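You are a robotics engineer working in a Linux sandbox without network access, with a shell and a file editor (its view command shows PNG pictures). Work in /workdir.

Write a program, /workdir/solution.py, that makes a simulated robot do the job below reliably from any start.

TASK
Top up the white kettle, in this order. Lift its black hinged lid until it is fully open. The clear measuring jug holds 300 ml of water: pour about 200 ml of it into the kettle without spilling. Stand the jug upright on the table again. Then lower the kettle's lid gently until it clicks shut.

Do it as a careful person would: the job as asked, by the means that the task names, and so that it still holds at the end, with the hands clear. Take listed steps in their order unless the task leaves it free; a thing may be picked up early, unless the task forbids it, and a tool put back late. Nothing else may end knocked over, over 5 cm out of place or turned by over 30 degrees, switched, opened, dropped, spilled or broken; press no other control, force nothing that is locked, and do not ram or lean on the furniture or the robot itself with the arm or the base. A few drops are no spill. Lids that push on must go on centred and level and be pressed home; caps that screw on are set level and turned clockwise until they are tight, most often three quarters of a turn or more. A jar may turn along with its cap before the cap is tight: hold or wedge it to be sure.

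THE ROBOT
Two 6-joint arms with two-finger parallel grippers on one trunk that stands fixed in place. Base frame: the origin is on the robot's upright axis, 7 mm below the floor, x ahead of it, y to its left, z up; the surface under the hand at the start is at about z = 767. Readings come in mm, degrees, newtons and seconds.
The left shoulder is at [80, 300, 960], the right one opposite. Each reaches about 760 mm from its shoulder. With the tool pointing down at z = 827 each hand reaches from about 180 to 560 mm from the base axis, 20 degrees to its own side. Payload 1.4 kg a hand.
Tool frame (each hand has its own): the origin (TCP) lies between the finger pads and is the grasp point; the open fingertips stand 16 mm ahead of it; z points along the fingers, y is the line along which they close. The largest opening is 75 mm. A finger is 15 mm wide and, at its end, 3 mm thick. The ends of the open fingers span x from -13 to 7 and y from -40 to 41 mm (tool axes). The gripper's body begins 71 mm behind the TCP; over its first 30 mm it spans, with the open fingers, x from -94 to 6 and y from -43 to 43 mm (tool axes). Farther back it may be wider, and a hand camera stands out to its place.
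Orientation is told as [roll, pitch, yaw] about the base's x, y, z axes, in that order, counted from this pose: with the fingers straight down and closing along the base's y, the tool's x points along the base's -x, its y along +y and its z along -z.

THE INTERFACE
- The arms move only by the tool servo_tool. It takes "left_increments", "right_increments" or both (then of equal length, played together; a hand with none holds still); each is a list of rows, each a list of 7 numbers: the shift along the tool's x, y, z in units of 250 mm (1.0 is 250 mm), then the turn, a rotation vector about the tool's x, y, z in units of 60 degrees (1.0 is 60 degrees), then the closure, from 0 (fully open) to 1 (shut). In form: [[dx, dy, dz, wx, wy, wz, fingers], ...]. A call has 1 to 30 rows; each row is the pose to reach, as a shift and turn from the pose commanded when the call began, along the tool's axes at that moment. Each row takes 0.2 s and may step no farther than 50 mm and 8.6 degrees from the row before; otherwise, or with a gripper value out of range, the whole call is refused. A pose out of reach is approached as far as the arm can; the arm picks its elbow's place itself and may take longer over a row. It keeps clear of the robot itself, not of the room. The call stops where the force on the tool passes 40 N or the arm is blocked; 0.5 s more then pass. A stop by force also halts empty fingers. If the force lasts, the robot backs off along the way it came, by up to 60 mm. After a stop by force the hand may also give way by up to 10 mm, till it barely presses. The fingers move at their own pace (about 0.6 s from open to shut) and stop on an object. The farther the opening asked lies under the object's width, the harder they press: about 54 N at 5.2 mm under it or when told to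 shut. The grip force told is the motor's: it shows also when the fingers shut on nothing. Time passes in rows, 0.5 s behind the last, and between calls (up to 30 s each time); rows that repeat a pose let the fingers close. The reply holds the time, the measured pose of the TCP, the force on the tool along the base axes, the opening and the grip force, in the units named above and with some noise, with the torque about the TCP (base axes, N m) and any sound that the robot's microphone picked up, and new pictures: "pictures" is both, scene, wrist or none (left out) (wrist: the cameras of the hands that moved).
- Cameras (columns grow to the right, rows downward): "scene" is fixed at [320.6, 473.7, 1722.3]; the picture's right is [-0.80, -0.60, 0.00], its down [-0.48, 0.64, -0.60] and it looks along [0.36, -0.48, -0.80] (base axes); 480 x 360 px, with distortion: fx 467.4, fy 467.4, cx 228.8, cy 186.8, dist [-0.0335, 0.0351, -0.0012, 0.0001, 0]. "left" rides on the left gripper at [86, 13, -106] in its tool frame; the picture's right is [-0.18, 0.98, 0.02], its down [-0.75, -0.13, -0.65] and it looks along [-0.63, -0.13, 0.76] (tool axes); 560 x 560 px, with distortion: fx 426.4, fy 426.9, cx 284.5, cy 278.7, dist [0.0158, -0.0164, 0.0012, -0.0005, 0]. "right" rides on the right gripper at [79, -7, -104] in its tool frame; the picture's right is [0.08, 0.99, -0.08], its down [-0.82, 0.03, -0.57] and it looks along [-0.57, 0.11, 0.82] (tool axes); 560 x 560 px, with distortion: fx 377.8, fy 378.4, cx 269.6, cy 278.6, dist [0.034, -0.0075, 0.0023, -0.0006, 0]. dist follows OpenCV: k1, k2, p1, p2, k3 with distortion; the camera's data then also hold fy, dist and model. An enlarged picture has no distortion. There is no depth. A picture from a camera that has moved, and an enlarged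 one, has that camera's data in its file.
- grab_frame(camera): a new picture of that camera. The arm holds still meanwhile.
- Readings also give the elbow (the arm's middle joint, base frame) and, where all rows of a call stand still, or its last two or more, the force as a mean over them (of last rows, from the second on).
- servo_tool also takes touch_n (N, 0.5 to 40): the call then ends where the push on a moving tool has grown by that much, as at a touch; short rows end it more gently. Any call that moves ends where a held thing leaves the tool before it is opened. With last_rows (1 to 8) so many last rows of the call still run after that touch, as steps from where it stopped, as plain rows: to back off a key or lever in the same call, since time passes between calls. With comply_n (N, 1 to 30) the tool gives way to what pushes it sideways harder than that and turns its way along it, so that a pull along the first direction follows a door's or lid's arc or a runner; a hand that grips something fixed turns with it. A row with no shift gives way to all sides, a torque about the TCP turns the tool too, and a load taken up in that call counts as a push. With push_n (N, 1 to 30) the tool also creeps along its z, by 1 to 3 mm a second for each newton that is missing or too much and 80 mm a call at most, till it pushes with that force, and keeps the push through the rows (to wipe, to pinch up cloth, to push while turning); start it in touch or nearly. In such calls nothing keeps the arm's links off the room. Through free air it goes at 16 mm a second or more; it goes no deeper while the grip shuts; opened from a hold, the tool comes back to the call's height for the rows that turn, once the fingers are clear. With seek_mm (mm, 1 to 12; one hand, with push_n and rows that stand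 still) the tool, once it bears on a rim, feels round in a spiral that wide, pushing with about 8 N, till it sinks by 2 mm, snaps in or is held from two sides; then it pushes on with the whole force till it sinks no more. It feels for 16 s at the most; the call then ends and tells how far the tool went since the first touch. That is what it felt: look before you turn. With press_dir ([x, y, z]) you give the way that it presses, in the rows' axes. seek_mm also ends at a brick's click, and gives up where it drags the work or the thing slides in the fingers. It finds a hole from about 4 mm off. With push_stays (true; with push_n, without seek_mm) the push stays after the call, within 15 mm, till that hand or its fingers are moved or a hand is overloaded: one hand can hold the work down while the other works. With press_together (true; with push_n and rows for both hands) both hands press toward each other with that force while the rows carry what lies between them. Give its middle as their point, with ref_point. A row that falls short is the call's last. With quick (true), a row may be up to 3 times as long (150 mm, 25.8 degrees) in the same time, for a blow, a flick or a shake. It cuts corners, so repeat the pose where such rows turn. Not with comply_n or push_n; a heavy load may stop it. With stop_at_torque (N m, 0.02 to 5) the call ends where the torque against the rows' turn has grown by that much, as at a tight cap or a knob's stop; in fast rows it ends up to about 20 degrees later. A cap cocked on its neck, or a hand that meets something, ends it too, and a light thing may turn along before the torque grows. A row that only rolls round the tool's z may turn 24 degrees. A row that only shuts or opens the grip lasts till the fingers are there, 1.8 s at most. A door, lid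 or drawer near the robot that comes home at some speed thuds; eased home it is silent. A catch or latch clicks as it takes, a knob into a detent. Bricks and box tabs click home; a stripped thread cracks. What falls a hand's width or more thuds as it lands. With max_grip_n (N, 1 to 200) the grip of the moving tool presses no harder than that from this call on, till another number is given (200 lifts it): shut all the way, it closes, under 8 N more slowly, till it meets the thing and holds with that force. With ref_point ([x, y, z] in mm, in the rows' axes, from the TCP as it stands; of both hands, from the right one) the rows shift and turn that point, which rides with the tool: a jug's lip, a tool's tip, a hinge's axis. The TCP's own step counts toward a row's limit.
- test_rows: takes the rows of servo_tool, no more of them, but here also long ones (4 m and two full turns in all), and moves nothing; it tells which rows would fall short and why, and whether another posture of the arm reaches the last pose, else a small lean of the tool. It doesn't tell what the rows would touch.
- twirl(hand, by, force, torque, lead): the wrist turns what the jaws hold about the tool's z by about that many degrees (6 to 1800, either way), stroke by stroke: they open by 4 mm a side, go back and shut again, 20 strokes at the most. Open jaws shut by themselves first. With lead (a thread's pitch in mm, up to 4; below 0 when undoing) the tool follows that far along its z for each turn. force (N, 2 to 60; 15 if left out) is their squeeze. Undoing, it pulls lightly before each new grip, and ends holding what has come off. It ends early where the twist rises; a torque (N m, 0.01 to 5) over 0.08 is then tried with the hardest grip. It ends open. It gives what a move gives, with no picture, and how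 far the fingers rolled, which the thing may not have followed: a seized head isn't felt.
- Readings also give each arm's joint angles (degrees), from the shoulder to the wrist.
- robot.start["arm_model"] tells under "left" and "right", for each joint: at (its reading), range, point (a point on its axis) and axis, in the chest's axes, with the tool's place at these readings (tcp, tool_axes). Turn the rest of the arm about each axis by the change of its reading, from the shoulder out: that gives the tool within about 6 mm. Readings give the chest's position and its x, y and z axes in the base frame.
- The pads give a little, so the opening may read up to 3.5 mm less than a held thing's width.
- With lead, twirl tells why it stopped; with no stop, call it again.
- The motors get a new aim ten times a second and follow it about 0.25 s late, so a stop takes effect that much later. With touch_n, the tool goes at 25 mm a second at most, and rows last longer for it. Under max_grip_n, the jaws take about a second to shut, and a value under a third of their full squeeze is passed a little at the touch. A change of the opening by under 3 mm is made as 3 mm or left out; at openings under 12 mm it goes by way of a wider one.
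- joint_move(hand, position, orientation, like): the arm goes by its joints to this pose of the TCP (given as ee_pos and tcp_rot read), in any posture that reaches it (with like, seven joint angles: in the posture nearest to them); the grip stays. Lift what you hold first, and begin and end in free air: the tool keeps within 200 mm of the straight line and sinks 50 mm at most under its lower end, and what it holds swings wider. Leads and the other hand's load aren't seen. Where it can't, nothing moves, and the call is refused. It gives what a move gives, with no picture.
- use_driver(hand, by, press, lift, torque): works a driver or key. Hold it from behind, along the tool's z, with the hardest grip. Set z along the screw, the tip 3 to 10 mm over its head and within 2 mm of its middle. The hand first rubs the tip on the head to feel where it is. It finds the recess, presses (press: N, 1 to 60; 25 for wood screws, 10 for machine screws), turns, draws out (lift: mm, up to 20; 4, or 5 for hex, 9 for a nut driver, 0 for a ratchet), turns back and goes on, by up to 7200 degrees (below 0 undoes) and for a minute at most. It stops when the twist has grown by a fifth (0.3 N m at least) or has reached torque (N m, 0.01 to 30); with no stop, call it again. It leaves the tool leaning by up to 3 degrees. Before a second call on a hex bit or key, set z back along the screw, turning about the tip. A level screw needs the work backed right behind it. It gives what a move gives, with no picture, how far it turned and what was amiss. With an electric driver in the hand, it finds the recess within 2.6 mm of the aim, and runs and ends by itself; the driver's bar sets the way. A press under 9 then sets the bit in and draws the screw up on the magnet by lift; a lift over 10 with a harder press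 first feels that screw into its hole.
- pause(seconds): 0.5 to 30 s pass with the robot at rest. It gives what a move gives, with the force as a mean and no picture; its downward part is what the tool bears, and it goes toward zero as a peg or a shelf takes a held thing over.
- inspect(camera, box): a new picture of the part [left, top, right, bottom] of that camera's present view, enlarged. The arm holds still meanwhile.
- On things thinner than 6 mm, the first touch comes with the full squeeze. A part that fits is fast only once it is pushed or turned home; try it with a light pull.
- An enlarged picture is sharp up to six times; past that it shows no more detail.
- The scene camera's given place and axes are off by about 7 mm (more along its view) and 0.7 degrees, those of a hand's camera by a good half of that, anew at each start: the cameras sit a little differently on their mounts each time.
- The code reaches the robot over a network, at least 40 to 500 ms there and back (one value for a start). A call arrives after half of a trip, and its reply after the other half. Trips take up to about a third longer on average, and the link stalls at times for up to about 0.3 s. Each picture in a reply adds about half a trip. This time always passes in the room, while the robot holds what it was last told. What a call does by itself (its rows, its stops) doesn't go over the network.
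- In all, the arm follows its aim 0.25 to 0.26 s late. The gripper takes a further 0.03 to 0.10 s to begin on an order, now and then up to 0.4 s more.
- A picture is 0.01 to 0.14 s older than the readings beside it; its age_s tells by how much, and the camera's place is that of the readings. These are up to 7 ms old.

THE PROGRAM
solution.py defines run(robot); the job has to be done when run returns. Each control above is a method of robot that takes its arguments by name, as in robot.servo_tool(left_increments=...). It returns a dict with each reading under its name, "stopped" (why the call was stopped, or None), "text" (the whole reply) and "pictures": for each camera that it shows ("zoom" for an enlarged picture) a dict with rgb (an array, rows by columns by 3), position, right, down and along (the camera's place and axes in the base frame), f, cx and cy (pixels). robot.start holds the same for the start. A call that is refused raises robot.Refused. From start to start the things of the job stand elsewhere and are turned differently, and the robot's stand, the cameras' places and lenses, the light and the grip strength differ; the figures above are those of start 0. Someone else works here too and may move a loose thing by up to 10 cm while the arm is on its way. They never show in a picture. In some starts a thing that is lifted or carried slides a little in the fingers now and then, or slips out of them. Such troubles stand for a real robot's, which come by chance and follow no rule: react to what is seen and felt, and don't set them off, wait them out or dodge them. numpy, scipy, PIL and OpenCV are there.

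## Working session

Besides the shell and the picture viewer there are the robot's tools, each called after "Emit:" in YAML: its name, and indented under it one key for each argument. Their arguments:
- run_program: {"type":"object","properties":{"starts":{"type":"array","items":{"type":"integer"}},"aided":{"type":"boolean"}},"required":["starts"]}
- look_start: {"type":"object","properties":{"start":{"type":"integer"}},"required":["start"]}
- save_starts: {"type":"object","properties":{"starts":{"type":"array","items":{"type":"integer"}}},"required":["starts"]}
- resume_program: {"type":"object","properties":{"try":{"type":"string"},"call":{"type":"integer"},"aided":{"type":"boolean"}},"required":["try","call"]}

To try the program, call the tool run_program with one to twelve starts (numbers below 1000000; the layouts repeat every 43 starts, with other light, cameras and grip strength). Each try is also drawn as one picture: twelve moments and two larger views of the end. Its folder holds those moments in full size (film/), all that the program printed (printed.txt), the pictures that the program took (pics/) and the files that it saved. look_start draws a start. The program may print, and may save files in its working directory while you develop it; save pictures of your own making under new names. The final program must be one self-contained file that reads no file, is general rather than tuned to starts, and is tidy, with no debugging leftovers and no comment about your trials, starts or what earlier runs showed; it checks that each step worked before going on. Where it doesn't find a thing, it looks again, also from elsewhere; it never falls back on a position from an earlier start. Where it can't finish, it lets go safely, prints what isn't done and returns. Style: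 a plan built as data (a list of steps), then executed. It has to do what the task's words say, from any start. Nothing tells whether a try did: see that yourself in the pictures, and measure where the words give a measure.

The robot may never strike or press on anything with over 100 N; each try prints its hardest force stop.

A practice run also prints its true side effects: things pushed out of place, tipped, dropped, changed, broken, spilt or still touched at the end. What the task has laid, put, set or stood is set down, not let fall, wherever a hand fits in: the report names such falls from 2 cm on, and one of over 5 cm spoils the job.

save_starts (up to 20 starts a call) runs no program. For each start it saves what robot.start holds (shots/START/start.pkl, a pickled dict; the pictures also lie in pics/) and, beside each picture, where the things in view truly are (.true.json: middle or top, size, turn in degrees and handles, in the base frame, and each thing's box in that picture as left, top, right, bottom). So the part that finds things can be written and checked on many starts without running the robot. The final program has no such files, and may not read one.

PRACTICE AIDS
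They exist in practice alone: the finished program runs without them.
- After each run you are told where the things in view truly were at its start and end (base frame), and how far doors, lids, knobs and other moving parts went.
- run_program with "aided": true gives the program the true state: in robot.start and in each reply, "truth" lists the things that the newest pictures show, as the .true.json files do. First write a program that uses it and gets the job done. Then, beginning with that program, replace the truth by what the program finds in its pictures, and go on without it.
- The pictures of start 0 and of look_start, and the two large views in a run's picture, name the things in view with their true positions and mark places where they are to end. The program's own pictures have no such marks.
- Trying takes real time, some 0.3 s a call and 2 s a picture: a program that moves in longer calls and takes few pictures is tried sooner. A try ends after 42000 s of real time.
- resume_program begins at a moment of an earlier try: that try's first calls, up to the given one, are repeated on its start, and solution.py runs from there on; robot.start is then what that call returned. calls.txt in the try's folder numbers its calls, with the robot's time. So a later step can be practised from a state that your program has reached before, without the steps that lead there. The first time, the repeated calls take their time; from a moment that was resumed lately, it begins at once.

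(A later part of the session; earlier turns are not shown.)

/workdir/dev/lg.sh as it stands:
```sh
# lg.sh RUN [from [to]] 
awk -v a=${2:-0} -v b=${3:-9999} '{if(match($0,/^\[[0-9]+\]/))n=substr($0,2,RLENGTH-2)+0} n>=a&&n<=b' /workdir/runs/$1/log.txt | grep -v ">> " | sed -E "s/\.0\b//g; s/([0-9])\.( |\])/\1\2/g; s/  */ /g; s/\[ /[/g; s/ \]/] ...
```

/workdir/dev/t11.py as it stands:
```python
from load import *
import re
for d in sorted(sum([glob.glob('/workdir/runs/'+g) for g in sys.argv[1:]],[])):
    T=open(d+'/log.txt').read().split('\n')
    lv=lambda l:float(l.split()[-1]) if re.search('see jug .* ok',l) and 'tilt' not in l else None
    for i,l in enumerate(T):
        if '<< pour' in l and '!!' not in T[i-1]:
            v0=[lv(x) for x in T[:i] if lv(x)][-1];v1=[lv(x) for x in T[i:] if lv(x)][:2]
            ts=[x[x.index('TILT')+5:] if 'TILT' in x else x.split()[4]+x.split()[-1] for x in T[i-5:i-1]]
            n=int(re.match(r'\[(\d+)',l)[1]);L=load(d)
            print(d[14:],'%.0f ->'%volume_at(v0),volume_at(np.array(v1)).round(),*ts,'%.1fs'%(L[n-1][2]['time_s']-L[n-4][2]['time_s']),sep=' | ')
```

```bash
cd /workdir/dev && python t11.py '033*'; a=$(grep -m1 ">> lower_lid" ../runs/033_start41/log.txt | sed -E 's/^\[([0-9]+).*/\1/'); W=125 bash lg.sh 033_start41 $a $((a+28)); echo; W=125 bash lg.sh 033_start26 14 50 | grep -v scene
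```

```text
033_start26 | 292 -> | [100. 100.] | 71.1 71 | ok70.9 | ok71.0 | 74.1 74 | 2.7s
033_start28 | 282 -> | [80. 78.] | 71.6 71 | ok71.3 | ok71.3 | 75.8 75 | 2.9s
033_start30 | 287 -> | [103.  99.] | 71.2 71 | ok70.9 | ok71.0 | 74.9 75 | 3.0s
033_start35 | 286 -> | [84. 81.] | 71.0 71 | ok71.2 | ok71.3 | 75.5 75 | 2.7s
033_start36 | 288 -> | [81.] | 70.3 70 | ok70.6 | ok70.6 | 75.8 76 | 2.4s
033_start37 | 310 -> | [92. 92.] | 68.9 69 | ok69.0 | ok69.0 | 74.2 74 | 2.4s
033_start39 | 286 -> | [105. 105.] | 71.5 71 | ok71.3 | ok71.5 | 74.3 74 | 3.3s
033_start41 | 305 -> | [53. 53.] | 68.7 68 | ok67.8 | ok68.2 | 77.4 78 | 2.9s
135 jug scene ok .47/98 .46/97 [.7 4 -.8 0 .1 -.3 -.1] -> [481.6 -45 29.1] 11.2
135 WAY the lid .5 left [35, -1, 45]
136 l [426 282 1033] [.8 -.3 .6] [0 .1 -.1 0 -.2 -.5] g74.1 lid 82
137 K scene ok .53/160 .54/160 [0 -.8 -.8 -.4 .4 .1 -.5] -> [584.5 179.9 260.7] 82.3
138 K left ok .56/163 .56/164 [-1.2 1.2 -1.7 -.7 .6 .3 .3] -> [584.8 179.7 260.8] 82.4
139 l [575 170 1074] [2 -1.2 1.5] [-.2 .6 -1.3 .4 .3 -.2] g32.4 lid 82
140 K scene ok .53/159 .53/159 [.2 -.4 .3 -.7 .1 -.3 .2] -> [584.8 179.6 260.7] 82.4
141 K left ok .55/40 .54/39 [-.2 .9 .2 .7 .5 0 -.3] -> [584.7 179.6 260.8] 82.3
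142 l [571 145 1066] [-.1 -.6 -4.2] [-.1 .3 .3 0 .1 0] g32.4 lid 82
143 l [571 145 1066] [.4 -1.6 -2.7] [-.1 .1 .8 -.9 -.5 -.1] g32.4 lid 82
144 l [571 145 1046] [1.6 -2.1 -.9] [-.1 .3 .1 -.8 -.5 -.3] g32.4 lid 81.7
145 l [577 184 1036] [1.8 .4 1.7] [0 .3 -.8 .2 0 0] g32.4 lid 49
146 l [578 191 1032] [.6 1 -1] [.1 .2 .1 -.3 -.2 .1] g60.1 lid 36.6
148 l [586 237 1008] [1.2 .5 1.1] [.1 .2 -.3 -.3 -.5 .1] g60.1 lid 2.9
148 << lower_lid cpu2 k [581 178 753] -99 m [477 -45 753] 29 lid 2.9 tab 755.9
149 l [426 281 1033] [-1.1 -.1 -1.2] [0 -.2 .5 -.2 .1 0] g74.9 lid 2.9
150 K left ok .40/117 .41/117 [-1.6 .9 .8 -.2 .3 .4 6] -> [585.1 180.2 261.1] 87.8
151 K scene ok .37/111 .37/112 [1 -1 .2 -.8 -.2 -.2 .2] -> [584.4 179.6 260.9] 88
152 l [425 281 1032] [-.9 -.5 -1.5] [0 0 .4 -.1 0 0] g74.9 lid 2.9
154 l [424 280 1075] [.3 -.4 .1] [-.1 0 0 -.1 0 -.1] g74.9 lid 2.9
155 l [255 308 1186] [-.9 .5 .6] [.2 -.7 .5 -.5 -.2 .3] g74.9 lid 2.9
157 K scene ok .64/162 .64/162 [.9 2.2 1 -.9 0 -3.2 1] -> [584.1 179.4 260.8] 3
159 jug scene ok .47/98 .47/98 [-.9 .4 -.6 -.1 .1 -1.3 -.1] -> [481.5 -44.1 28.7] 11.1
159 << find_things cpu6 k [581 178 753] -99 m [477 -45 753] 29 lid 2.9 tab 755.9
159 << recover cpu6 k [581 178 753] -99 m [477 -45 753] 29 lid 2.9 tab 755.9
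160 l [446 283 1051] [-.7 .9 -2.4] [.2 -.1 .6 -.3 -.1 -.1] g74.9 lid 2.9
161 K left ok .46/105 .46/105 [-1.1 .7 -2.1 -.5 .5 .2 -1.6] -> [584.9 179.2 260.9] .5
162 K scene ok .61/153 .61/153 [0 -.4 1.5 -.7 -.1 .1 .9] -> [584.8 179.2 261] 1
162 WAY the knob .4 left [80, 55]
163 l [428 260 1050] [0 1 -1.2] [.2 .2 0 .1 -.1 .1] g74.9 lid 2.9

14 l [395 194 1096] [.4 -.2 -.4] [.1 .4 -.4 .4 -.2 -.1] g75 lid -0
16 K left ok .62/167 .62/167 [-2.9 -2.4 -2 -.1 .1 0 .7] -> [540.3 194.4 253.2] -1.5
17 l [380 294 1046] [-.9 .4 -1.9] [.1 .1 .3 0 .2 -.3] g75 lid -0
19 K left ok .48/123 .48/124 [-3.3 -3.9 -2.7 -.6 .4 .1 .4] -> [537.9 194.8 253] -1.5
20 l [543 244 1014] [.5 .1 -.2] [-.1 -.1 0 -.1 .4 -.1] g75 lid -0
22 K left ok .31/38 .31/37 [2.5 -1.7 3.1 -.2 0 -.2 -.4] -> [538 195.3 252.9] -1.6
23 l [539 230 996] [-.6 .3 -2.2] [0 .3 -.2 .6 .1 .2] g75 lid -0
24 l [539 230 996] [-.2 -1.3 -.8] [-.1 .1 .2 -.3 -.2 -.4] g75 lid -0
25 l [540 233 984] [.4 4 8.4] [.5 -.9 .2 -1.3 -.6 -.2] g74.7 lid .9
26 l [534 216 1022] [5 8.1 -26] [.5 1.7 1.1 -.4 3.3 .9] g75 lid .1
27 l [539 230 996] [.8 .3 1.4] [.1 -.3 .5 -1 -.3 -.4] g75 lid -0
27 !! lift_lid Setback("the lid's catch didn't give")
27 << lift_lid cpu5 k [538 193 756] -106 m [553 -176 756] 179 lid 0 tab 758.8
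28 l [540 230 998] [.1 .1 .2] [0 .1 -.2 .2 0 0] g75 lid -0
30 l [540 231 1043] [.5 .2 1.8] [.1 .1 -.3 .1 -.3 -.1] g75 lid -0
31 l [255 308 1186] [-2.3 -.8 .3] [-1.5 -.6 .4 -.1 1.3 -.6] g75 lid -0
35 << find_things cpu6 k [538 193 756] -106 m [553 -176 756] 179 lid 0 tab 758.9
35 << recover cpu6 k [538 193 756] -106 m [553 -176 756] 179 lid 0 tab 758.9
36 l [385 294 1053] [.3 -1.1 -1.5] [-.1 .4 -.2 .3 -.2 -.1] g75 lid -0
37 K left ok .54/137 .54/137 [1 1.8 -.1 -.4 .3 -.1 -2.9] -> [537.8 192.2 253.6] -.9
38 WAY the K 1.3 None []
38 << turn_K cpu0 k [538 193 756] -106 m [553 -176 756] 179 lid 0 tab 759.3
38 WAY the lid .7 left [40, -1, 45]
39 l [437 287 1092] [1 -.3 -.7] [-.2 .3 -.1 0 .4 -.1] g75 lid -0
41 K left ok .63/165 .63/166 [2.7 -.4 -.3 .1 .1 -.3 -.1] -> [537.3 192 253.6] -1.5
42 l [377 291 1047] [-.8 -1.1 -1.8] [-.1 .2 .3 .1 0 -.5] g75 lid -0
44 K left ok .49/124 .49/125 [-3.3 -1.4 -1.8 -.3 .4 .2 .4] -> [536.8 192.4 253.6] -1.5
45 l [541 242 1015] [.8 .7 .5] [.1 -.3 .5 -.8 .2 -.3] g75 lid -0
47 K left ok .31/37 .31/37 [1.6 -1.4 2.3 -.1 -.1 -.2 -.5] -> [536.8 192.7 253.5] -1.6
48 l [537 228 997] [-.2 -.6 -2.7] [-.2 .4 -.2 .5 .4 0] g75 lid -0
49 l [538 231 985] [.8 .7 8.6] [.1 -1 -.1 -.8 -.2 .1] g74.7 lid 4.6
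50 l [533 213 1023] [1 1.1 -3] [.1 .5 -.6 .9 .3 .7] g75 lid 20.3
```

```bash
cd /workdir/dev && wc -l src/* && cat src/80_job.py
```

```text
   21 src/00_head.py
   74 src/10_geometry.py
   75 src/20_kinematics.py
   88 src/30_things.py
  160 src/35_outlines.py
  126 src/40_vision.py
  123 src/50_belief.py
  138 src/55_eyes.py
   94 src/60_room.py
  160 src/62_ways.py
  111 src/70_arm.py
  376 src/80_job.py
   46 src/90_plan.py
 1592 total
# ---------------------------------------------------------------- the steps

REST = {hand: np.radians([-10 * side, -40, 95, 75, 0, 70 * side]) for hand, side in SIDE.items()}
EMPTY_JUG_N = 1.7


class Job:
    """The actions and checks that the plan is made of."""

    def __init__(self, robot):
        self.belief = Belief(robot.start)
        self.eyes = Eyes(robot, self.belief)
        self.arms = {hand: Arm(robot, self.belief, hand) for hand in SIDE}
        self.arm = self.arms["left"]  # the one at work
        self.twisted = 0  # how far the kettle has been turned
        self.heading = 0  # of the pour, in the kettle's frame
        self.water_at_first = None

    @property
    def room(self):
        return Room.of(self.belief)

    @property
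    def resting_room(self):
        return self.room._replace(arms={hand: chain(hand, REST[hand]) for hand in SIDE})

    @property
    def kettle(self):
        return self.belief.frame("kettle")

    @property
    def water(self):
        return volume_at(self.belief["level"])

    @property
    def clicked(self):
        return any("click" in arm.sounds for arm in self.arms.values())

    @property
    def has_jug(self):
        return self.belief.holder and 0.8 < self.belief.gaps[self.arm.hand] < 16

    def bearing_jug(self, water=None):
        """The force and its point with which the hand carries the jug, if it does."""
        if not self.belief.holder:
            return {}
        weight = EMPTY_JUG_N + 0.0098 * np.asarray(self.water if water is None else water)
        return {"force": weight[..., None] * UP, "point": apply(self.room.hold, (2, 0, 48))}

    # ---- getting about

    def travel(self, joints, gap=None):
        way = self.room.route(self.arm.hand, self.arm.joints, joints, max(self.arm.gap, gap or 0))
        self.arm.trim = np.zeros(6)
        self.arm.pass_through(way, STEADY if self.belief.holder else BRISK, gap, **self.bearing_jug())

    def travel_to(self, tool, gap=None):
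        joints, spare = inverse(self.arm.hand, tool)
        if spare < 0:
            raise Setback(f"the {self.arm.hand} arm doesn't reach its goal")
        self.travel(joints, gap)

    def rest(self):
        if not self.hands_are_clear():
            self.travel(REST[self.arm.hand], FULL_GAP)

    def hands_are_clear(self):
        return all(norm(arm.joints - REST[hand]) < 0.2 for hand, arm in self.arms.items())

    def choose(self, ways, what):
        """Take the best of the ways that are open with both arms at rest, and put its arm to work."""
        way = best_way(ways(self.resting_room), what)
        self.work_with(way.hand or self.arm.hand)
        return way.choice

    def work_with(self, hand):
        if hand != self.arm.hand:
            self.rest()
            self.arm = self.arms[hand]

    def raise_arms(self):
        """Go straight up at first, with the fingers together so that they hook nothing."""
        for hand, arm in self.arms.items():
            arm.grip(15)
            arm.rise(110)
            arm.pass_through([arm.joints - np.radians([0, 25, 0, 0, 0, 0]), REST[hand]], BRISK, FULL_GAP)

    # ---- looking

    def face(self, middle, distance, joints):
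        hand = self.arm.hand
        ways = viewing_ways(self.room, hand, self.belief.mounts[hand], middle, distance, joints)
        self.travel_to(*best_way(ways, "a place to look from").choice, FULL_GAP)

    def find(self, name):
        """Search with the scene camera, and then with the hands' cameras from several places."""
        if self.eyes.search(name, "scene"):
            return
        for hand, x, y in (("left", 500, -150), ("right", 500, 150), ("right", 720, -150), ("right", 600, -550)):
            self.work_with(hand)
            self.face((x, y, self.belief["table"] + 70), 560, REST[hand])
            if self.eyes.search(name, hand) or self.eyes.search(name, "scene"):
                return
        raise Setback(f"the {name} is nowhere to be seen")

    def find_things(self):
        self.find("kettle")
        self.find("jug")

    def things_are_found(self):
        return self.room.known

    def watch(self, name):
        """Make sure that a thing is still where it was, and measure it."""
        before, eyes, hand = self.belief.frame(name), self.eyes, self.arm.hand
        if not (eyes.from_afar("scene", name) | eyes.from_hand(hand, name) or eyes.from_afar(OTHER[hand], name)):
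            raise Setback(f"the {name} doesn't show where it stood")
        if (abs(six_of(inv(before) @ self.belief.frame(name))) > [35, 35, 35, 15, 15, 15]).any():
            raise Setback(f"the {name} has moved")

    def look_at(self, name, joints):
        """Look at the whole of a thing, with the arm not far from some joint angles."""
        self.face(apply(self.belief.frame(name), LOOKS[name].middle), 2.3 * LOOKS[name].size, joints)
        self.watch(name)

    def learn_offsets(self, name, joints):
        """Look at a thing in unlike postures, as long as it's unsure how far the joints are off."""
        for sign in np.sign(joints[5]) * np.array([-1, 1]):
            if self.belief.spread(self.arm.hand + " offset").max() > 0.55:
                self.look_at(name, np.r_[joints[:4], 0, sign * 1.2])

    def gauge(self, name, part, guesses):
        """Measure the lid's angle or the water's level afresh."""
        hand = self.arm.hand
        self.face(apply(self.belief.frame(name), LOOKS[name].middle), 2.3 * LOOKS[name].size, self.arm.joints)
        view = self.eyes.picture(hand)
        self.eyes.settle(name, hand, view, part, guesses, 3)
        if not self.eyes.track(name, hand, view):
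            raise Setback(f"the {name} doesn't show where it stood")
        self.eyes.from_afar("scene", name)
        return self.belief[part]

    def approach(self, name, hover, gap):
        """Come to a pose in a thing's frame, and measure the thing from there."""
        joints = inverse(self.arm.hand, self.belief.frame(name) @ hover)[0]
        self.learn_offsets(name, joints)
        self.look_at(name, joints)
        self.travel_to(self.belief.frame(name) @ hover, gap)
        self.watch(name)

    # ---- the kettle

    def take_knob(self, heading, slope):
        grip = lid_pose(self.belief["lid"]) @ on_knob(heading, slope)
        self.approach("kettle", shift(z=35) @ grip, 55)
        self.arm.reach(self.kettle @ grip)
        self.arm.grip(0)
        if not 12 < self.belief.gaps[self.arm.hand] < 30:
            raise Setback("the fingers missed the knob")
        return inv(self.kettle) @ self.arm.tool

    def leave_knob(self):
        self.arm.relax()
        self.arm.grip(55)
        self.arm.rise(40)

    def twist_kettle(self, heading, slope, twist):
        grip = self.take_knob(heading, slope)
        x, y, yaw = self.belief["kettle"]
        self.arm.follow(self.kettle @ about("z", np.linspace(0, twist + 3 * np.sign(twist), 12)) @ grip, (12, 3))
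        self.belief.suppose("kettle", [x, y, yaw + twist], [10, 10, 8])
        self.twisted += twist
        self.leave_knob()
        self.look_at("kettle", self.arm.joints)
        self.twisted += self.belief["kettle"][2] - yaw - twist

    def turn_kettle(self):
        choice = self.choose(twisting_ways, "the kettle")
        if choice:
            self.twist_kettle(*choice)

    def turn_kettle_back(self):
        if not self.kettle_is_back():
            self.twist_kettle(*self.choose(lambda room: knob_ways(room, -self.twisted), "the knob"), -self.twisted)

    def lift_lid(self):
        """Lever the lid out of its catch with a fingertip in the spout, then raise it along its arc."""
        heading, side, last_slope = self.choose(fork_ways, "the lid")
        self.approach("kettle", fork(heading, side, (-66, 0, 220), 45, FULL_GAP), FULL_GAP)
        tips = [(-51, 0, 202), (-48, 0, 192), (-46, 0, 180), (-34, 0, 180), (-34, 0, 180), (-34, 0, 183), (-34, 0, 186)]
        lever = self.kettle @ fork(heading, side, tips, [45, 45, 45, 45, 35, 25, 15], FULL_GAP)
        self.arm.reach(lever[0], spot=(1, -side * FULL_GAP / 2, 16))
        self.arm.follow(lever[1:])
        self.belief.doubt = self.belief.loosened({"kettle": [4, 4, 3]})
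        self.arm.follow(self.kettle @ fork_on_lid(heading, side, last_slope, [8, 14, 22], FULL_GAP))
        arc = self.kettle @ fork_on_lid(heading, side, last_slope, np.linspace(22, 89, 12), np.linspace(FULL_GAP, 60, 12))
        if arc[0, 2, 3] - self.arm.tool[2, 3] > 24:
            self.arm.follow(lever[[-1, 3, 0]])
            raise Setback("the lid's catch didn't give")
        self.arm.follow(arc, (9, 3), gap=60)
        self.belief.suppose("lid", LID_OPEN, 2)
        self.arm.trim = np.zeros(6)
        back = np.array([(0, 0, 2), (-8, 0, 10), (-60, 0, 15)]) @ self.kettle[:3, :3].T
        self.arm.follow(pose(place=back) @ self.arm.tool, (10, 3))

    def lower_lid(self):
        """Draw the lid out of its upright rest, and let it down on a finger until it lies on its catch."""
        heading, side, slope = self.choose(fork_ways, "the lid")
        hook, gaps = fork_over_lid(heading, side, slope)
        self.approach("kettle", shift(-25, 0, 24) @ hook[0], gaps[0])
        self.arm.reach(self.kettle @ shift(z=16) @ hook[0], spot=(1, side * gaps[0] / 2, 16))
        self.arm.follow(self.kettle @ shift(z=-4) @ hook[0])
        self.arm.follow(self.kettle @ shift(z=-4) @ hook, gap=gaps[-1])
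        self.arm.follow(self.kettle @ fork_on_lid(heading, side, slope, [52, 44, 36], np.array([41, 50, 60])), gap=60)
        for arm in self.arms.values():
            arm.sounds = ""
        way_out = fork(heading, side, [(-30, 0, 194), (-38, 0, 191), (-50, 0, 196), (-66, 0, 220)], [22, 34, 40, 40], 60)
        self.arm.follow(self.kettle @ np.vstack([fork_on_lid(heading, side, slope, [28, 20, 12], 60), way_out]), (4, 2))
        self.belief.suppose("lid", 3, 2)
        self.belief.doubt = self.belief.loosened({"kettle": [3, 3, 2]})

    def press_lid(self):
        """Hold the knob and bear down on it, harder and harder, until the catch clicks."""
        self.take_knob(*self.choose(lambda room: knob_ways(room, 0), "the knob"))
        joints = inverse(self.arm.hand, shift(z=-3) @ self.arm.tool)[0]
        self.arm.trim = np.zeros(6)
        for newtons in (10, 17, 23, 28):
            self.arm.pass_through(joints, (14, 3), force=-newtons * UP)
            if self.clicked:
                break
        self.belief.suppose("lid", 1, 2)
        self.arm.pass_through(joints, (14, 3))
        self.leave_knob()

    def lid_is_open(self):
        return self.gauge("kettle", "lid", LID_GUESSES) > LID_OPEN - 6

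    def lid_is_down(self):
        return self.gauge("kettle", "lid", LID_GUESSES) < 12

    def lid_is_shut(self):
        return self.clicked and self.gauge("kettle", "lid", LID_GUESSES) < 6

    def kettle_is_back(self):
        return abs(self.twisted) < 15

    # ---- the jug

    def sees_held_jug(self):
        """Measure how the jug sits in the fingers. Tells whether it showed."""
        self.belief.doubt = self.belief.loosened({"hold": CREEP, self.arm.hand + " play": PLAY})
        seen = self.eyes.from_hand(self.arm.hand, "jug")
        return self.eyes.from_afar("scene", "jug", may_have_slid=not seen) or seen

    def watch_held_jug(self):
        if not (self.has_jug and self.sees_held_jug()):
            raise Setback("the jug doesn't show in the hand")

    def lift_jug(self, grip):
        self.approach("jug", shift(z=42) @ grip, PINCH_GAP)
        self.arm.reach(self.belief.frame("jug") @ grip)
        self.arm.grip(0)
        self.belief.took_jug(self.arm.hand)
        if not self.has_jug:
            raise Setback("the fingers missed the jug's wall")
        self.arm.trim = np.zeros(6)
        self.arm.follow(shift(z=[0, 42]) @ self.arm.tool, (10, 2), **self.bearing_jug())
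        self.watch_held_jug()

    def put_jug(self, place):
        """Stand the jug at a place, let go once the table bears it, and draw the fingers out."""
        def tool(height):
            return shift(z=self.belief["table"] - place[2, 3] + height) @ place @ inv(self.room.hold)

        self.travel_to(tool(40))
        self.watch_held_jug()
        self.arm.reach(tool(16), lever=2, **self.bearing_jug())
        self.arm.follow(tool(-6), (4, 1), **self.bearing_jug())
        self.arm.follow(tool(-3), (8, 2))
        self.let_jug_go()

    def let_jug_go(self):
        self.arm.relax()
        self.arm.grip(PINCH_GAP)
        self.belief.left_jug()
        self.arm.rise(46)

    def bring_jug(self):
        """Stand the jug anew where it can't be taken for pouring as it stands."""
        for _ in range(3):
            room = self.resting_room
            pours = serving_costs(room)
            as_it_stands = min(way.cost for way in serving_ways(room, pours))
            if as_it_stands < SHIFTING_COST + 0.5:
                return
            self.rest()
            ways = [Way(as_it_stands, None, None), *shifting_ways(room, pours, self.free_places())]
            choice = self.choose(lambda room: ways, "the jug")
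            if not choice:
                return
            self.lift_jug(choice[0])
            self.put_jug(choice[1])
            self.look_at("jug", self.arm.joints)

    def free_places(self):
        """Where the jug stands, and bare places close by or toward the robot and the kettle."""
        jug = self.belief.stand("jug")[:3, 3]
        goals = np.array([*SHOULDER.values(), self.kettle[:3, 3], self.kettle[:3, 3] - (250, 0, 0)])
        farther = np.multiply.outer([110, 175, 240], unit((goals - jug) * (1, 1, 0))).reshape(-1, 3)
        places = jug + np.vstack([polar(50, np.arange(0, 360, 45), 0), farther])
        return np.vstack([jug, places[self.eyes.bare_table("scene", places)]])

    def take_jug(self):
        self.lift_jug(*self.choose(lambda room: serving_ways(room, serving_costs(room)), "the jug"))
        self.water_at_first = self.water_at_first or self.water

    def pouring(self, tilt):
        return self.kettle @ tipped(self.heading, tilt) @ inv(self.room.hold)

    def aim_jug(self):
        """Bring the jug's lip over the kettle's mouth, tipped nearly so far that the water runs."""
        hand, dry = self.arm.hand, tilt_keeping(self.water) - 9.5
        costs, headings = pouring_costs(self.room, hand, inv(self.room.hold)[None])
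        self.heading, = best_way([cheapest(hand, costs, headings)], "the kettle's mouth").choice
        self.travel_to(self.pouring(35))
        self.watch_held_jug()
        self.watch("kettle")
        self.arm.follow(self.pouring(np.linspace(35, dry, 5)), STEADY, **self.bearing_jug())
        self.eyes.from_hand(hand, "kettle")
        self.watch_held_jug()
        self.arm.reach(self.pouring(dry), spot=apply(self.room.hold, LIP), lever=3, **self.bearing_jug())

    def pour(self):
        """Pour most of what is due, see how far the jug really leans, and tip it on for the rest.

        The flow is kept up throughout, since a trickle would run down the jug's wall.
        """
        goal = self.water_at_first - POURED_ML
        tilts = np.linspace(tilt_of(self.belief.frame("jug")), tilt_keeping(goal), 8)
        down, back = self.pouring(tilts), self.pouring(np.linspace(tilts[-1], 35, 6))
        try:
            self.arm.follow(down, (9, 2.5), **self.bearing_jug(np.minimum(kept_at(tilts - 3), self.water)))
            self.sees_held_jug()
            tilt = tilt_of(self.belief.frame("jug"))
            left = self.water - RUNS_OUT[0] * max(self.water - kept_at(tilt), 0)
            more = min(tilt_keeping(left - (left - goal) / RUNS_OUT[1]), 78) - tilt
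            self.belief.suppose("level", level_of(goal), 3)
            self.arm.follow(self.pouring(tilt_of(down[-1] @ self.room.hold) + more), wait=0.4, **self.bearing_jug(left))
        finally:
            self.arm.follow(back, (24, 5), **self.bearing_jug())

    def stand_jug(self):
        self.put_jug(*best_way(standing_ways(self.room, self.arm.hand, self.free_places()), "the table").choice)

    def enough_is_poured(self):
        """See that the jug stands upright, and read from it how much has gone."""
        self.gauge("jug", "level", self.belief["level"] + np.array([0, -6, 6]))
        return self.water_at_first is not None and self.water_at_first - self.water > POURED_ML - 25

    # ---- after a setback

    def let_go(self):
        """Put down what is held, and draw the hand back."""
        if self.has_jug:
            self.stand_jug()
        else:
            if self.belief.holder:
                self.belief.left_jug()
            self.arm.relax()
            self.arm.grip(max(self.arm.gap, PINCH_GAP))
            self.arm.rise(45)
        self.rest()

    def recover(self):
        self.let_go()
        self.find_things()
```

```bash
cd /workdir/dev && cat src/00_head.py src/30_things.py src/90_plan.py; cat build.sh; cat t11.py; cat t13.py
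```

```text
"""Top up the kettle: lift its lid, pour 200 ml from the jug, put the jug back, shut the lid.

Lengths are in mm. Angles are in degrees, except joint angles, which are in radians.
A pose is a 4 x 4 matrix; most functions also take stacks of them.
"""
from collections import namedtuple
from heapq import heappop, heappush

import cv2
import numpy as np
from numpy.linalg import inv, norm
from scipy.spatial.transform import Rotation

FILLED_ML = 300
POURED_ML = 200
TABLE_ABOUT = 762
PINCH_GAP = 40


class Setback(Exception):
    """A step didn't work out."""
# ---------------------------------------------------------------- the kettle and the jug
# Each has its frame on the table under its axis, with x toward its handle.

LID_OPEN = 82
KNOB = np.array([-13., 0, 219])
LIP = np.array([-71., 0, 144])
JUG_FLOOR = 4.2
OUTFLOW_RADIUS = 65.4  # a little short of the lip, for the water stands that much higher while it runs
RUNS_OUT = (0.83, 0.58)  # the share of the water above the lip that leaves in each stage of a pour

JUG_BALLS = np.array([(r * np.cos(a), r * np.sin(a), z, 8) for a in np.radians(np.arange(0, 360, 30))
                      for r, z in ((45, 8), (47, 50), (49, 95), (52, 138))]
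                     + [(-66, 0, 140, 5), (-53, 0, 117, 6), (86, 0, 125, 14), (90, 0, 85, 14), (89, 0, 40, 14)])


def lid_pose(angle):
    return shift(61, 0, 198) @ about("y", angle) @ shift(-61, 0, -198)


def jug_inside(z):
    return 48.4 + 0.0615 * z


def volume_at(level):
    """Millilitres in the upright jug, as its scale tells them."""
    return np.pi * (jug_inside(level) ** 3 - jug_inside(JUG_FLOOR) ** 3) / (3 * 0.0615) / 1000


def level_of(volume):
    levels = np.arange(JUG_FLOOR, LIP[2])
    return np.interp(volume, volume_at(levels), levels)


def kept_at(tilt):
    """Millilitres that stay in the jug when it is tipped toward its spout."""
    z = np.arange(JUG_FLOOR + 0.5, LIP[2])
    surface = (LIP[2] - z) / np.tan(np.radians(np.asarray(tilt)[..., None])) - OUTFLOW_RADIUS
    wet = np.arccos(np.clip(-surface / jug_inside(z), -1, 1))
    return (jug_inside(z) ** 2 * (wet - np.sin(2 * wet) / 2)).sum(-1) / 1000


def tilt_keeping(volume):
    tilts = np.arange(88, 30, -0.5)
    return np.interp(volume, kept_at(tilts), tilts)


def from_rod(points, start, end, radius):
    start, way = np.array(start), np.subtract(end, start)
    part = np.clip((points - start) @ way / (way @ way + 1e-9), 0, 1)
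    return norm(points - start - part[..., None] * way, axis=-1) - radius


def from_drum(points, radius, bottom, top):
    side = np.hypot(points[..., 0], points[..., 1]) - radius
    end = np.maximum(bottom - points[..., 2], points[..., 2] - top)
    return np.hypot(np.maximum(side, 0), np.maximum(end, 0)) + np.minimum(np.maximum(side, end), 0)


def from_kettle(points, lid):
    """Distance of points in its frame from the kettle."""
    on_lid = apply(inv(lid_pose(lid)), points)
    return np.minimum.reduce([
        from_drum(points, np.clip(81.5 - 0.11 * points[..., 2], 60, 80), 0, 195),
        from_rod(points, (-56, 0, 160), (-70, 0, 189), 8),
        from_rod(points, (60, 0, 177), (115, 0, 178), 12),
        from_rod(points, (120, 0, 172), (128, 0, 50), 12),
        from_rod(points, (124, 0, 46), (75, 0, 33), 12),
        from_rod(points, (40, -69, 18), (58, -100, 18), 20),
        np.maximum(from_drum(on_lid, 60, 189, 202), -43 - on_lid[..., 0]),
        norm(on_lid - KNOB, axis=-1) - 12])


def from_jug(points):
    """Distance of points in its frame from the jug."""
    return np.minimum.reduce([
        from_drum(points, 60, 0, 145),
        from_rod(points, (-64, 0, 138), (88, 0, 127), 10),
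        from_rod(points, (92, 0, 122), (90, 0, 36), 12)])


def from_trunk(points):
    """Distance of points from the robot's mast, its shoulders and the plate that these stand on."""
    points = np.concatenate([points[..., :1], abs(points[..., 1:])], -1)
    return np.minimum.reduce([
        from_rod(points, (0, 0, 0), (0, 0, 1800), 60),
        from_rod(points, (73, 300, 0), (73, 300, 960), 55),
        from_rod(points, (50, 0, 823), (50, 375, 823), 45),
        from_rod(points, (128, 0, 823), (128, 375, 823), 45)])
# ---------------------------------------------------------------- the plan

Step = namedtuple("Step", "what actions check")
PLAN = [
    Step("raise the arms", [Job.raise_arms], Job.hands_are_clear),
    Step("find the kettle and the jug", [Job.find_things], Job.things_are_found),
    Step("lift the lid", [Job.turn_kettle, Job.lift_lid], Job.lid_is_open),
    Step("pour, and stand the jug", [Job.bring_jug, Job.take_jug, Job.aim_jug, Job.pour, Job.stand_jug],
         Job.enough_is_poured),
    Step("lower the lid", [Job.lower_lid], Job.lid_is_down),
    Step("click the lid shut", [Job.press_lid], Job.lid_is_shut),
    Step("leave the kettle turned as it was", [Job.turn_kettle_back], Job.kettle_is_back),
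    Step("take the hands clear", [Job.rest], Job.hands_are_clear),
]
TRIES = 4


def carry_out(job, step, troubles):
    """Do a step until its check holds. Tells whether it does."""
    for attempt in range(TRIES):
        try:
            if attempt:
                job.recover()
                if step.check(job):
                    return True
            for action in step.actions:
                action(job)
            if step.check(job):
                return True
            print(f"{step.what}: the check doesn't hold yet")
        except troubles as trouble:
            print(f"{step.what}: {trouble}")
    return False


def run(robot):
    job, troubles = Job(robot), (Setback, robot.Refused, ValueError)
    for number, step in enumerate(PLAN):
        if not carry_out(job, step, troubles):
            try:
                job.let_go()
            except troubles as trouble:
                print(f"let go: {trouble}")
            print("Not done:", "; ".join(step.what for step in PLAN[number:]))
            return
    print(f"Done: poured {job.water_at_first - job.water:.0f} of {job.water_at_first:.0f} ml.")
# build.sh [final | trialfile]
cd /workdir/dev; python - "$1" <<'P'
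import glob,sys
s='\n\n\n'.join(open(f).read().strip('\n') for f in sorted(glob.glob('src/*.py')))+'\n'
if sys.argv[1]!='final':s+=open('tail.py').read()+(open(sys.argv[1]).read() if sys.argv[1] else '')
compile(s,'s','exec');open('/workdir/solution.py','w').write(s)
P
from load import *
import re
for d in sorted(sum([glob.glob('/workdir/runs/'+g) for g in sys.argv[1:]],[])):
    T=open(d+'/log.txt').read().split('\n')
    lv=lambda l:float(l.split()[-1]) if re.search('see jug .* ok',l) and 'tilt' not in l else None
    for i,l in enumerate(T):
        if '<< pour' in l and '!!' not in T[i-1]:
            v0=[lv(x) for x in T[:i] if lv(x)][-1];v1=[lv(x) for x in T[i:] if lv(x)][:2]
            ts=[x[x.index('TILT')+5:] if 'TILT' in x else x.split()[4]+x.split()[-1] for x in T[i-5:i-1]]
            n=int(re.match(r'\[(\d+)',l)[1]);L=load(d)
            print(d[14:],'%.0f ->'%volume_at(v0),volume_at(np.array(v1)).round(),*ts,'%.1fs'%(L[n-1][2]['time_s']-L[n-4][2]['time_s']),sep=' | ')
from load import *
import re
from scipy.optimize import least_squares
D=[]
for d in sorted(sum([glob.glob('/workdir/runs/'+g) for g in sys.argv[1:]],[])):
    T=open(d+'/log.txt').read().split('\n');L=None
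    lv=lambda l:float(l.split()[-1]) if re.search('see jug .* ok',l) and 'tilt' not in l else None
    for i,l in enumerate(T):
        if '<< pour' in l and '!!' not in T[i-1]:
            v0=[lv(x) for x in T[:i] if lv(x)][-1];nx=([k for k in range(i,len(T)) if '>> pour' in T[k]]+[len(T)])[0];v1=[lv(x) for x in T[i:nx] if lv(x)]
            if not v1:continue
            L=L or load(d);j=max(k for k in range(i) if '>> pour' in T[k]);M=[(int(re.match(r'\[(\d+)',x)[1]),*map(float,x[x.index('TILT')+5:].split())) for x in T[j:i] if 'TILT' in x]
            ts,es,tr=[],[],[]
            for (n0,e0,t0),(n,e1,t1) in zip(M,M[1:]):
                rows=np.array(list(L[n][1].values())[0]);a=norm(rows[:,3:6],axis=1);a=np.r_[0,a/max(a[-1],1e-9)];te=L[n][2]['time_s']
                ts+=list(te-.5+.25-.2*np.arange(len(a))[::-1]);es+=list(e0+a*(e1-e0));c=lambda e,t:np.clip(e,t-.4,t+.4);tr+=list(c(e0,t0)+a*(c(e1,t1)-c(e0,t0)))
            t=np.arange(ts[-1]-14,ts[-1],.05)[:275];D.append((d[14:],volume_at(v0),volume_at(v1[-1]),np.interp(t,ts,es),np.interp(t,ts,tr)))
pickle.dump(D,open('pours.pkl','wb'))
V0=np.array([d[1] for d in D]);V1=np.array([d[2] for d in D]);tl=np.arange(30,88,.5)
def sim(x,c,p):

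    kept_at.__globals__["OUTFLOW_RADIUS"]=x[0];E=np.interp(np.array([d[c] for d in D]),tl,kept_at(tl));V=V0.copy()
    for e in E.T:V=V-.05*x[1]*(np.maximum(V-e,0)/100)**p
    return V-V1
for c in(4,3):
  for p in(1,1.5,2,2.5):
    r=least_squares(sim,[68,80],args=(c,p),loss='soft_l1',f_scale=6);print(c,p,r.x,'%.1f'%r.fun.std(),r.fun.round().astype(int) if p==1.5 else '')
print([d[0][-7:] for d in D])
```

```bash
cd /workdir/dev && python t11.py '03[0-9]_*'; python t13.py '02[6-9]_*' '03[0-9]_*'; grep -n -B12 -A12 '>> pour' ../runs/033_start41/log.txt | cut -c1-190
```

```text
4 1 [ 62.  102.5] 9.6 
4 1.5 [ 62.7 143.1] 9.4 [-18  19   6   2  -1   0 -13 -19   6   8  -5   7   4  -3   8  13   4   9  -2  -1  -2   5  10  -8 -18   0  -9  -1 -16  -1  -4   4 -18   7]
4 2 [ 63.3 192.6] 9.4 
4 2.5 [ 63.9 247.4] 9.5 
3 1 [62.  91.9] 13.9 
3 1.5 [ 62.7 124. ] 13.7 [-23  14   8   2  -4 -17 -11 -16   7  11   4  10   7  -1 -37  14  27  23  -1 -17   1   5  20  -7 -16   0  -7  -3 -14   0  -2   7 -17  11]
3 2 [ 63.4 161. ] 13.7 
3 2.5 [ 64.1 197.9] 13.8 
['_start2', '_start2', '_start4', '_start5', '_start0', '_start1', 'start11', 'start13', 'start38', '_start6', 'start15', 'start24', 'start34', '_start9', 'start14', 'start14', 'start17', 'start18', 'start21', 'start29', 'start50', 'start12', 'start16', 'start19', 'start23', '_start8', 'start26', 'start28', 'start30', 'start35', 'start36', 'start37', 'start39', 'start41']
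106-[101] WAY the kettle's mouth 0.9 left [-80]
107-[104] l t229 [ 723.  270. 1022.] miss [-0.9  1.   4.1] [ 0.1 -0.5  0.1  0.2  0.2 -0.4] gap 4.3 TILT 35.2 34
108-[105]  see jug left ok 0.36/33 0.36/34 [ 0.7  0.8  1.  -0.  -0.2  0.1  0. ] -> [ 2.  -1.5  1.   0.1  0.9  1. ] tilt 35.4
109-[106]  see jug scene ok 0.34/37 [-4.  -4.6 -5.5 -0.8  1.  -0.1 -0. ] -> [ 2.  -1.6  0.4  0.2  1.1  1. ] tilt 34.7
110-[107]  see kettle scene ok 0.48/140 0.48/141 [-0.  -0.2  0.3 -0.6  0.2 -0.4  0.1] -> [585.3 180.3 260.6] 82.4
111-[109] l t233 [ 665.  269. 1041.] miss [ 1.6  1.5 -0.5] [-0.   0.3 -0.3 -0.2  0.6  0.1] gap 4.3 TILT 49.9 49
112-[111]  see jug left ok 0.27/26 0.27/26 [-0.4  0.7  0.6 -0.1  0.6 -0.3  0. ] -> [ 2.2 -2.   0.6  0.6  1.1  0.9] tilt 49.5
113-[112]  see jug scene ok 0.39/60 [ 1.8 -2.3 -0.9 -0.8  0.3  0.5 -0. ] -> [ 2.3 -2.2  0.3  0.7  1.2  1.1] tilt 49.4
114-[113] l t236 [ 664.  268. 1041.] miss [ 0.7  0.5 -4.1] [-0.1  0.4  0.3 -0.7  0.4  0.1] gap 4.3 TILT 49.7 49
115-[114] l t237 [ 664.  268. 1041.] miss [ 0.5 -2.5 -3.4] [-0.2  0.4  0.3 -0.6 -0.2 -0.2] gap 4.3 TILT 49.7 49
116-[115] l t239 [ 664.  268. 1041.] miss [ 0.7 -0.7 -2.1] [-0.2  0.3  0.4 -1.   0.4 -0.1] gap 4.3 TILT 50.1 50
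117-[115] << aim_jug cpu7 k [581. 178. 753.] -99.0  m [692. 211. 896.] 1.0 50 lid 82.0 tab 756.4
118:[115] >> pour
119-[116] l t242 [ 644.  268. 1046.] miss [ -0.    0.8 -10.4] [-0.1  0.4  0.2  1.2  0.5  0.4] gap 4.3 TILT 68.7 68
120-[117]  see jug left ok 0.33/29 0.34/30 [-1.6  0.3 -0.3  0.   1.   0.2  0. ] -> [ 2.4 -2.3  0.2  1.6  1.2  1.2] tilt 67.8
121-[118]  see jug scene ok 0.38/59 [ 2.  -1.9  1.3 -0.8 -0.5  0.3  0. ] -> [ 2.5 -2.2  0.2  1.4  1.3  1.3] tilt 68.2
122-[119] l t244 [ 638.  268. 1046.] miss [-1.2  0.9  8.6] [-0.1 -0.1  0.  -1.8  0.6  0.1] gap 4.3 TILT 77.4 78
123-[120] l t248 [ 722.  269. 1021.] miss [ 3.2  1.1 10.4] [ 0.1 -0.3 -0.4 -1.1  0.1 -0.4] gap 4.3 TILT 36.1 37
124-[120] << pour cpu1 k [581. 178. 753.] -99.0  m [747. 208. 883.] 2.0 37 lid 82.0 tab 756.4
125-[120] >> stand_jug
126-[121] WAY the table 0.0 left [array([479., -43.,  28.])]
127-[124] l t272 [455.   7. 919.] miss [1.2 0.1 1.4] [ 0.1 -0.3  0.4 -0.5  0.   0. ] gap 4.3 TILT 0.5 2
128-[125]  see jug left ok 0.35/32 0.33/31 [ 0.8  0.5  0.5  0.1 -0.7 -0.1  0. ] -> [ 2.6 -2.   0.5  0.8  1.3  1.2] tilt 1.0
129-[126]  see jug scene ok 0.40/59 [-2.1 -1.  -0.6 -0.2  0.1 -0.5 -0. ] -> [ 2.6 -2.   0.3  0.8  1.3  1. ] tilt 0.9
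130-[127] l t274 [455.   7. 895.] miss [ 0.8 -0.4  1.9] [ 0.  -0.4  0.3 -0.4 -0.1  0. ] gap 4.3 TILT 0.5 1Traceback (most recent call last):
  File "/workdir/dev/t11.py", line 11, in <module>
    print(d[14:],'%.0f ->'%volume_at(v0),volume_at(np.array(v1)).round(),*ts,'%.1fs'%(L[n-1][2]['time_s']-L[n-4][2]['time_s']),sep=' | ')
                                                                                                          ~~~~~~~~~^^^^^^^^^^
KeyError: 'time_s'
```

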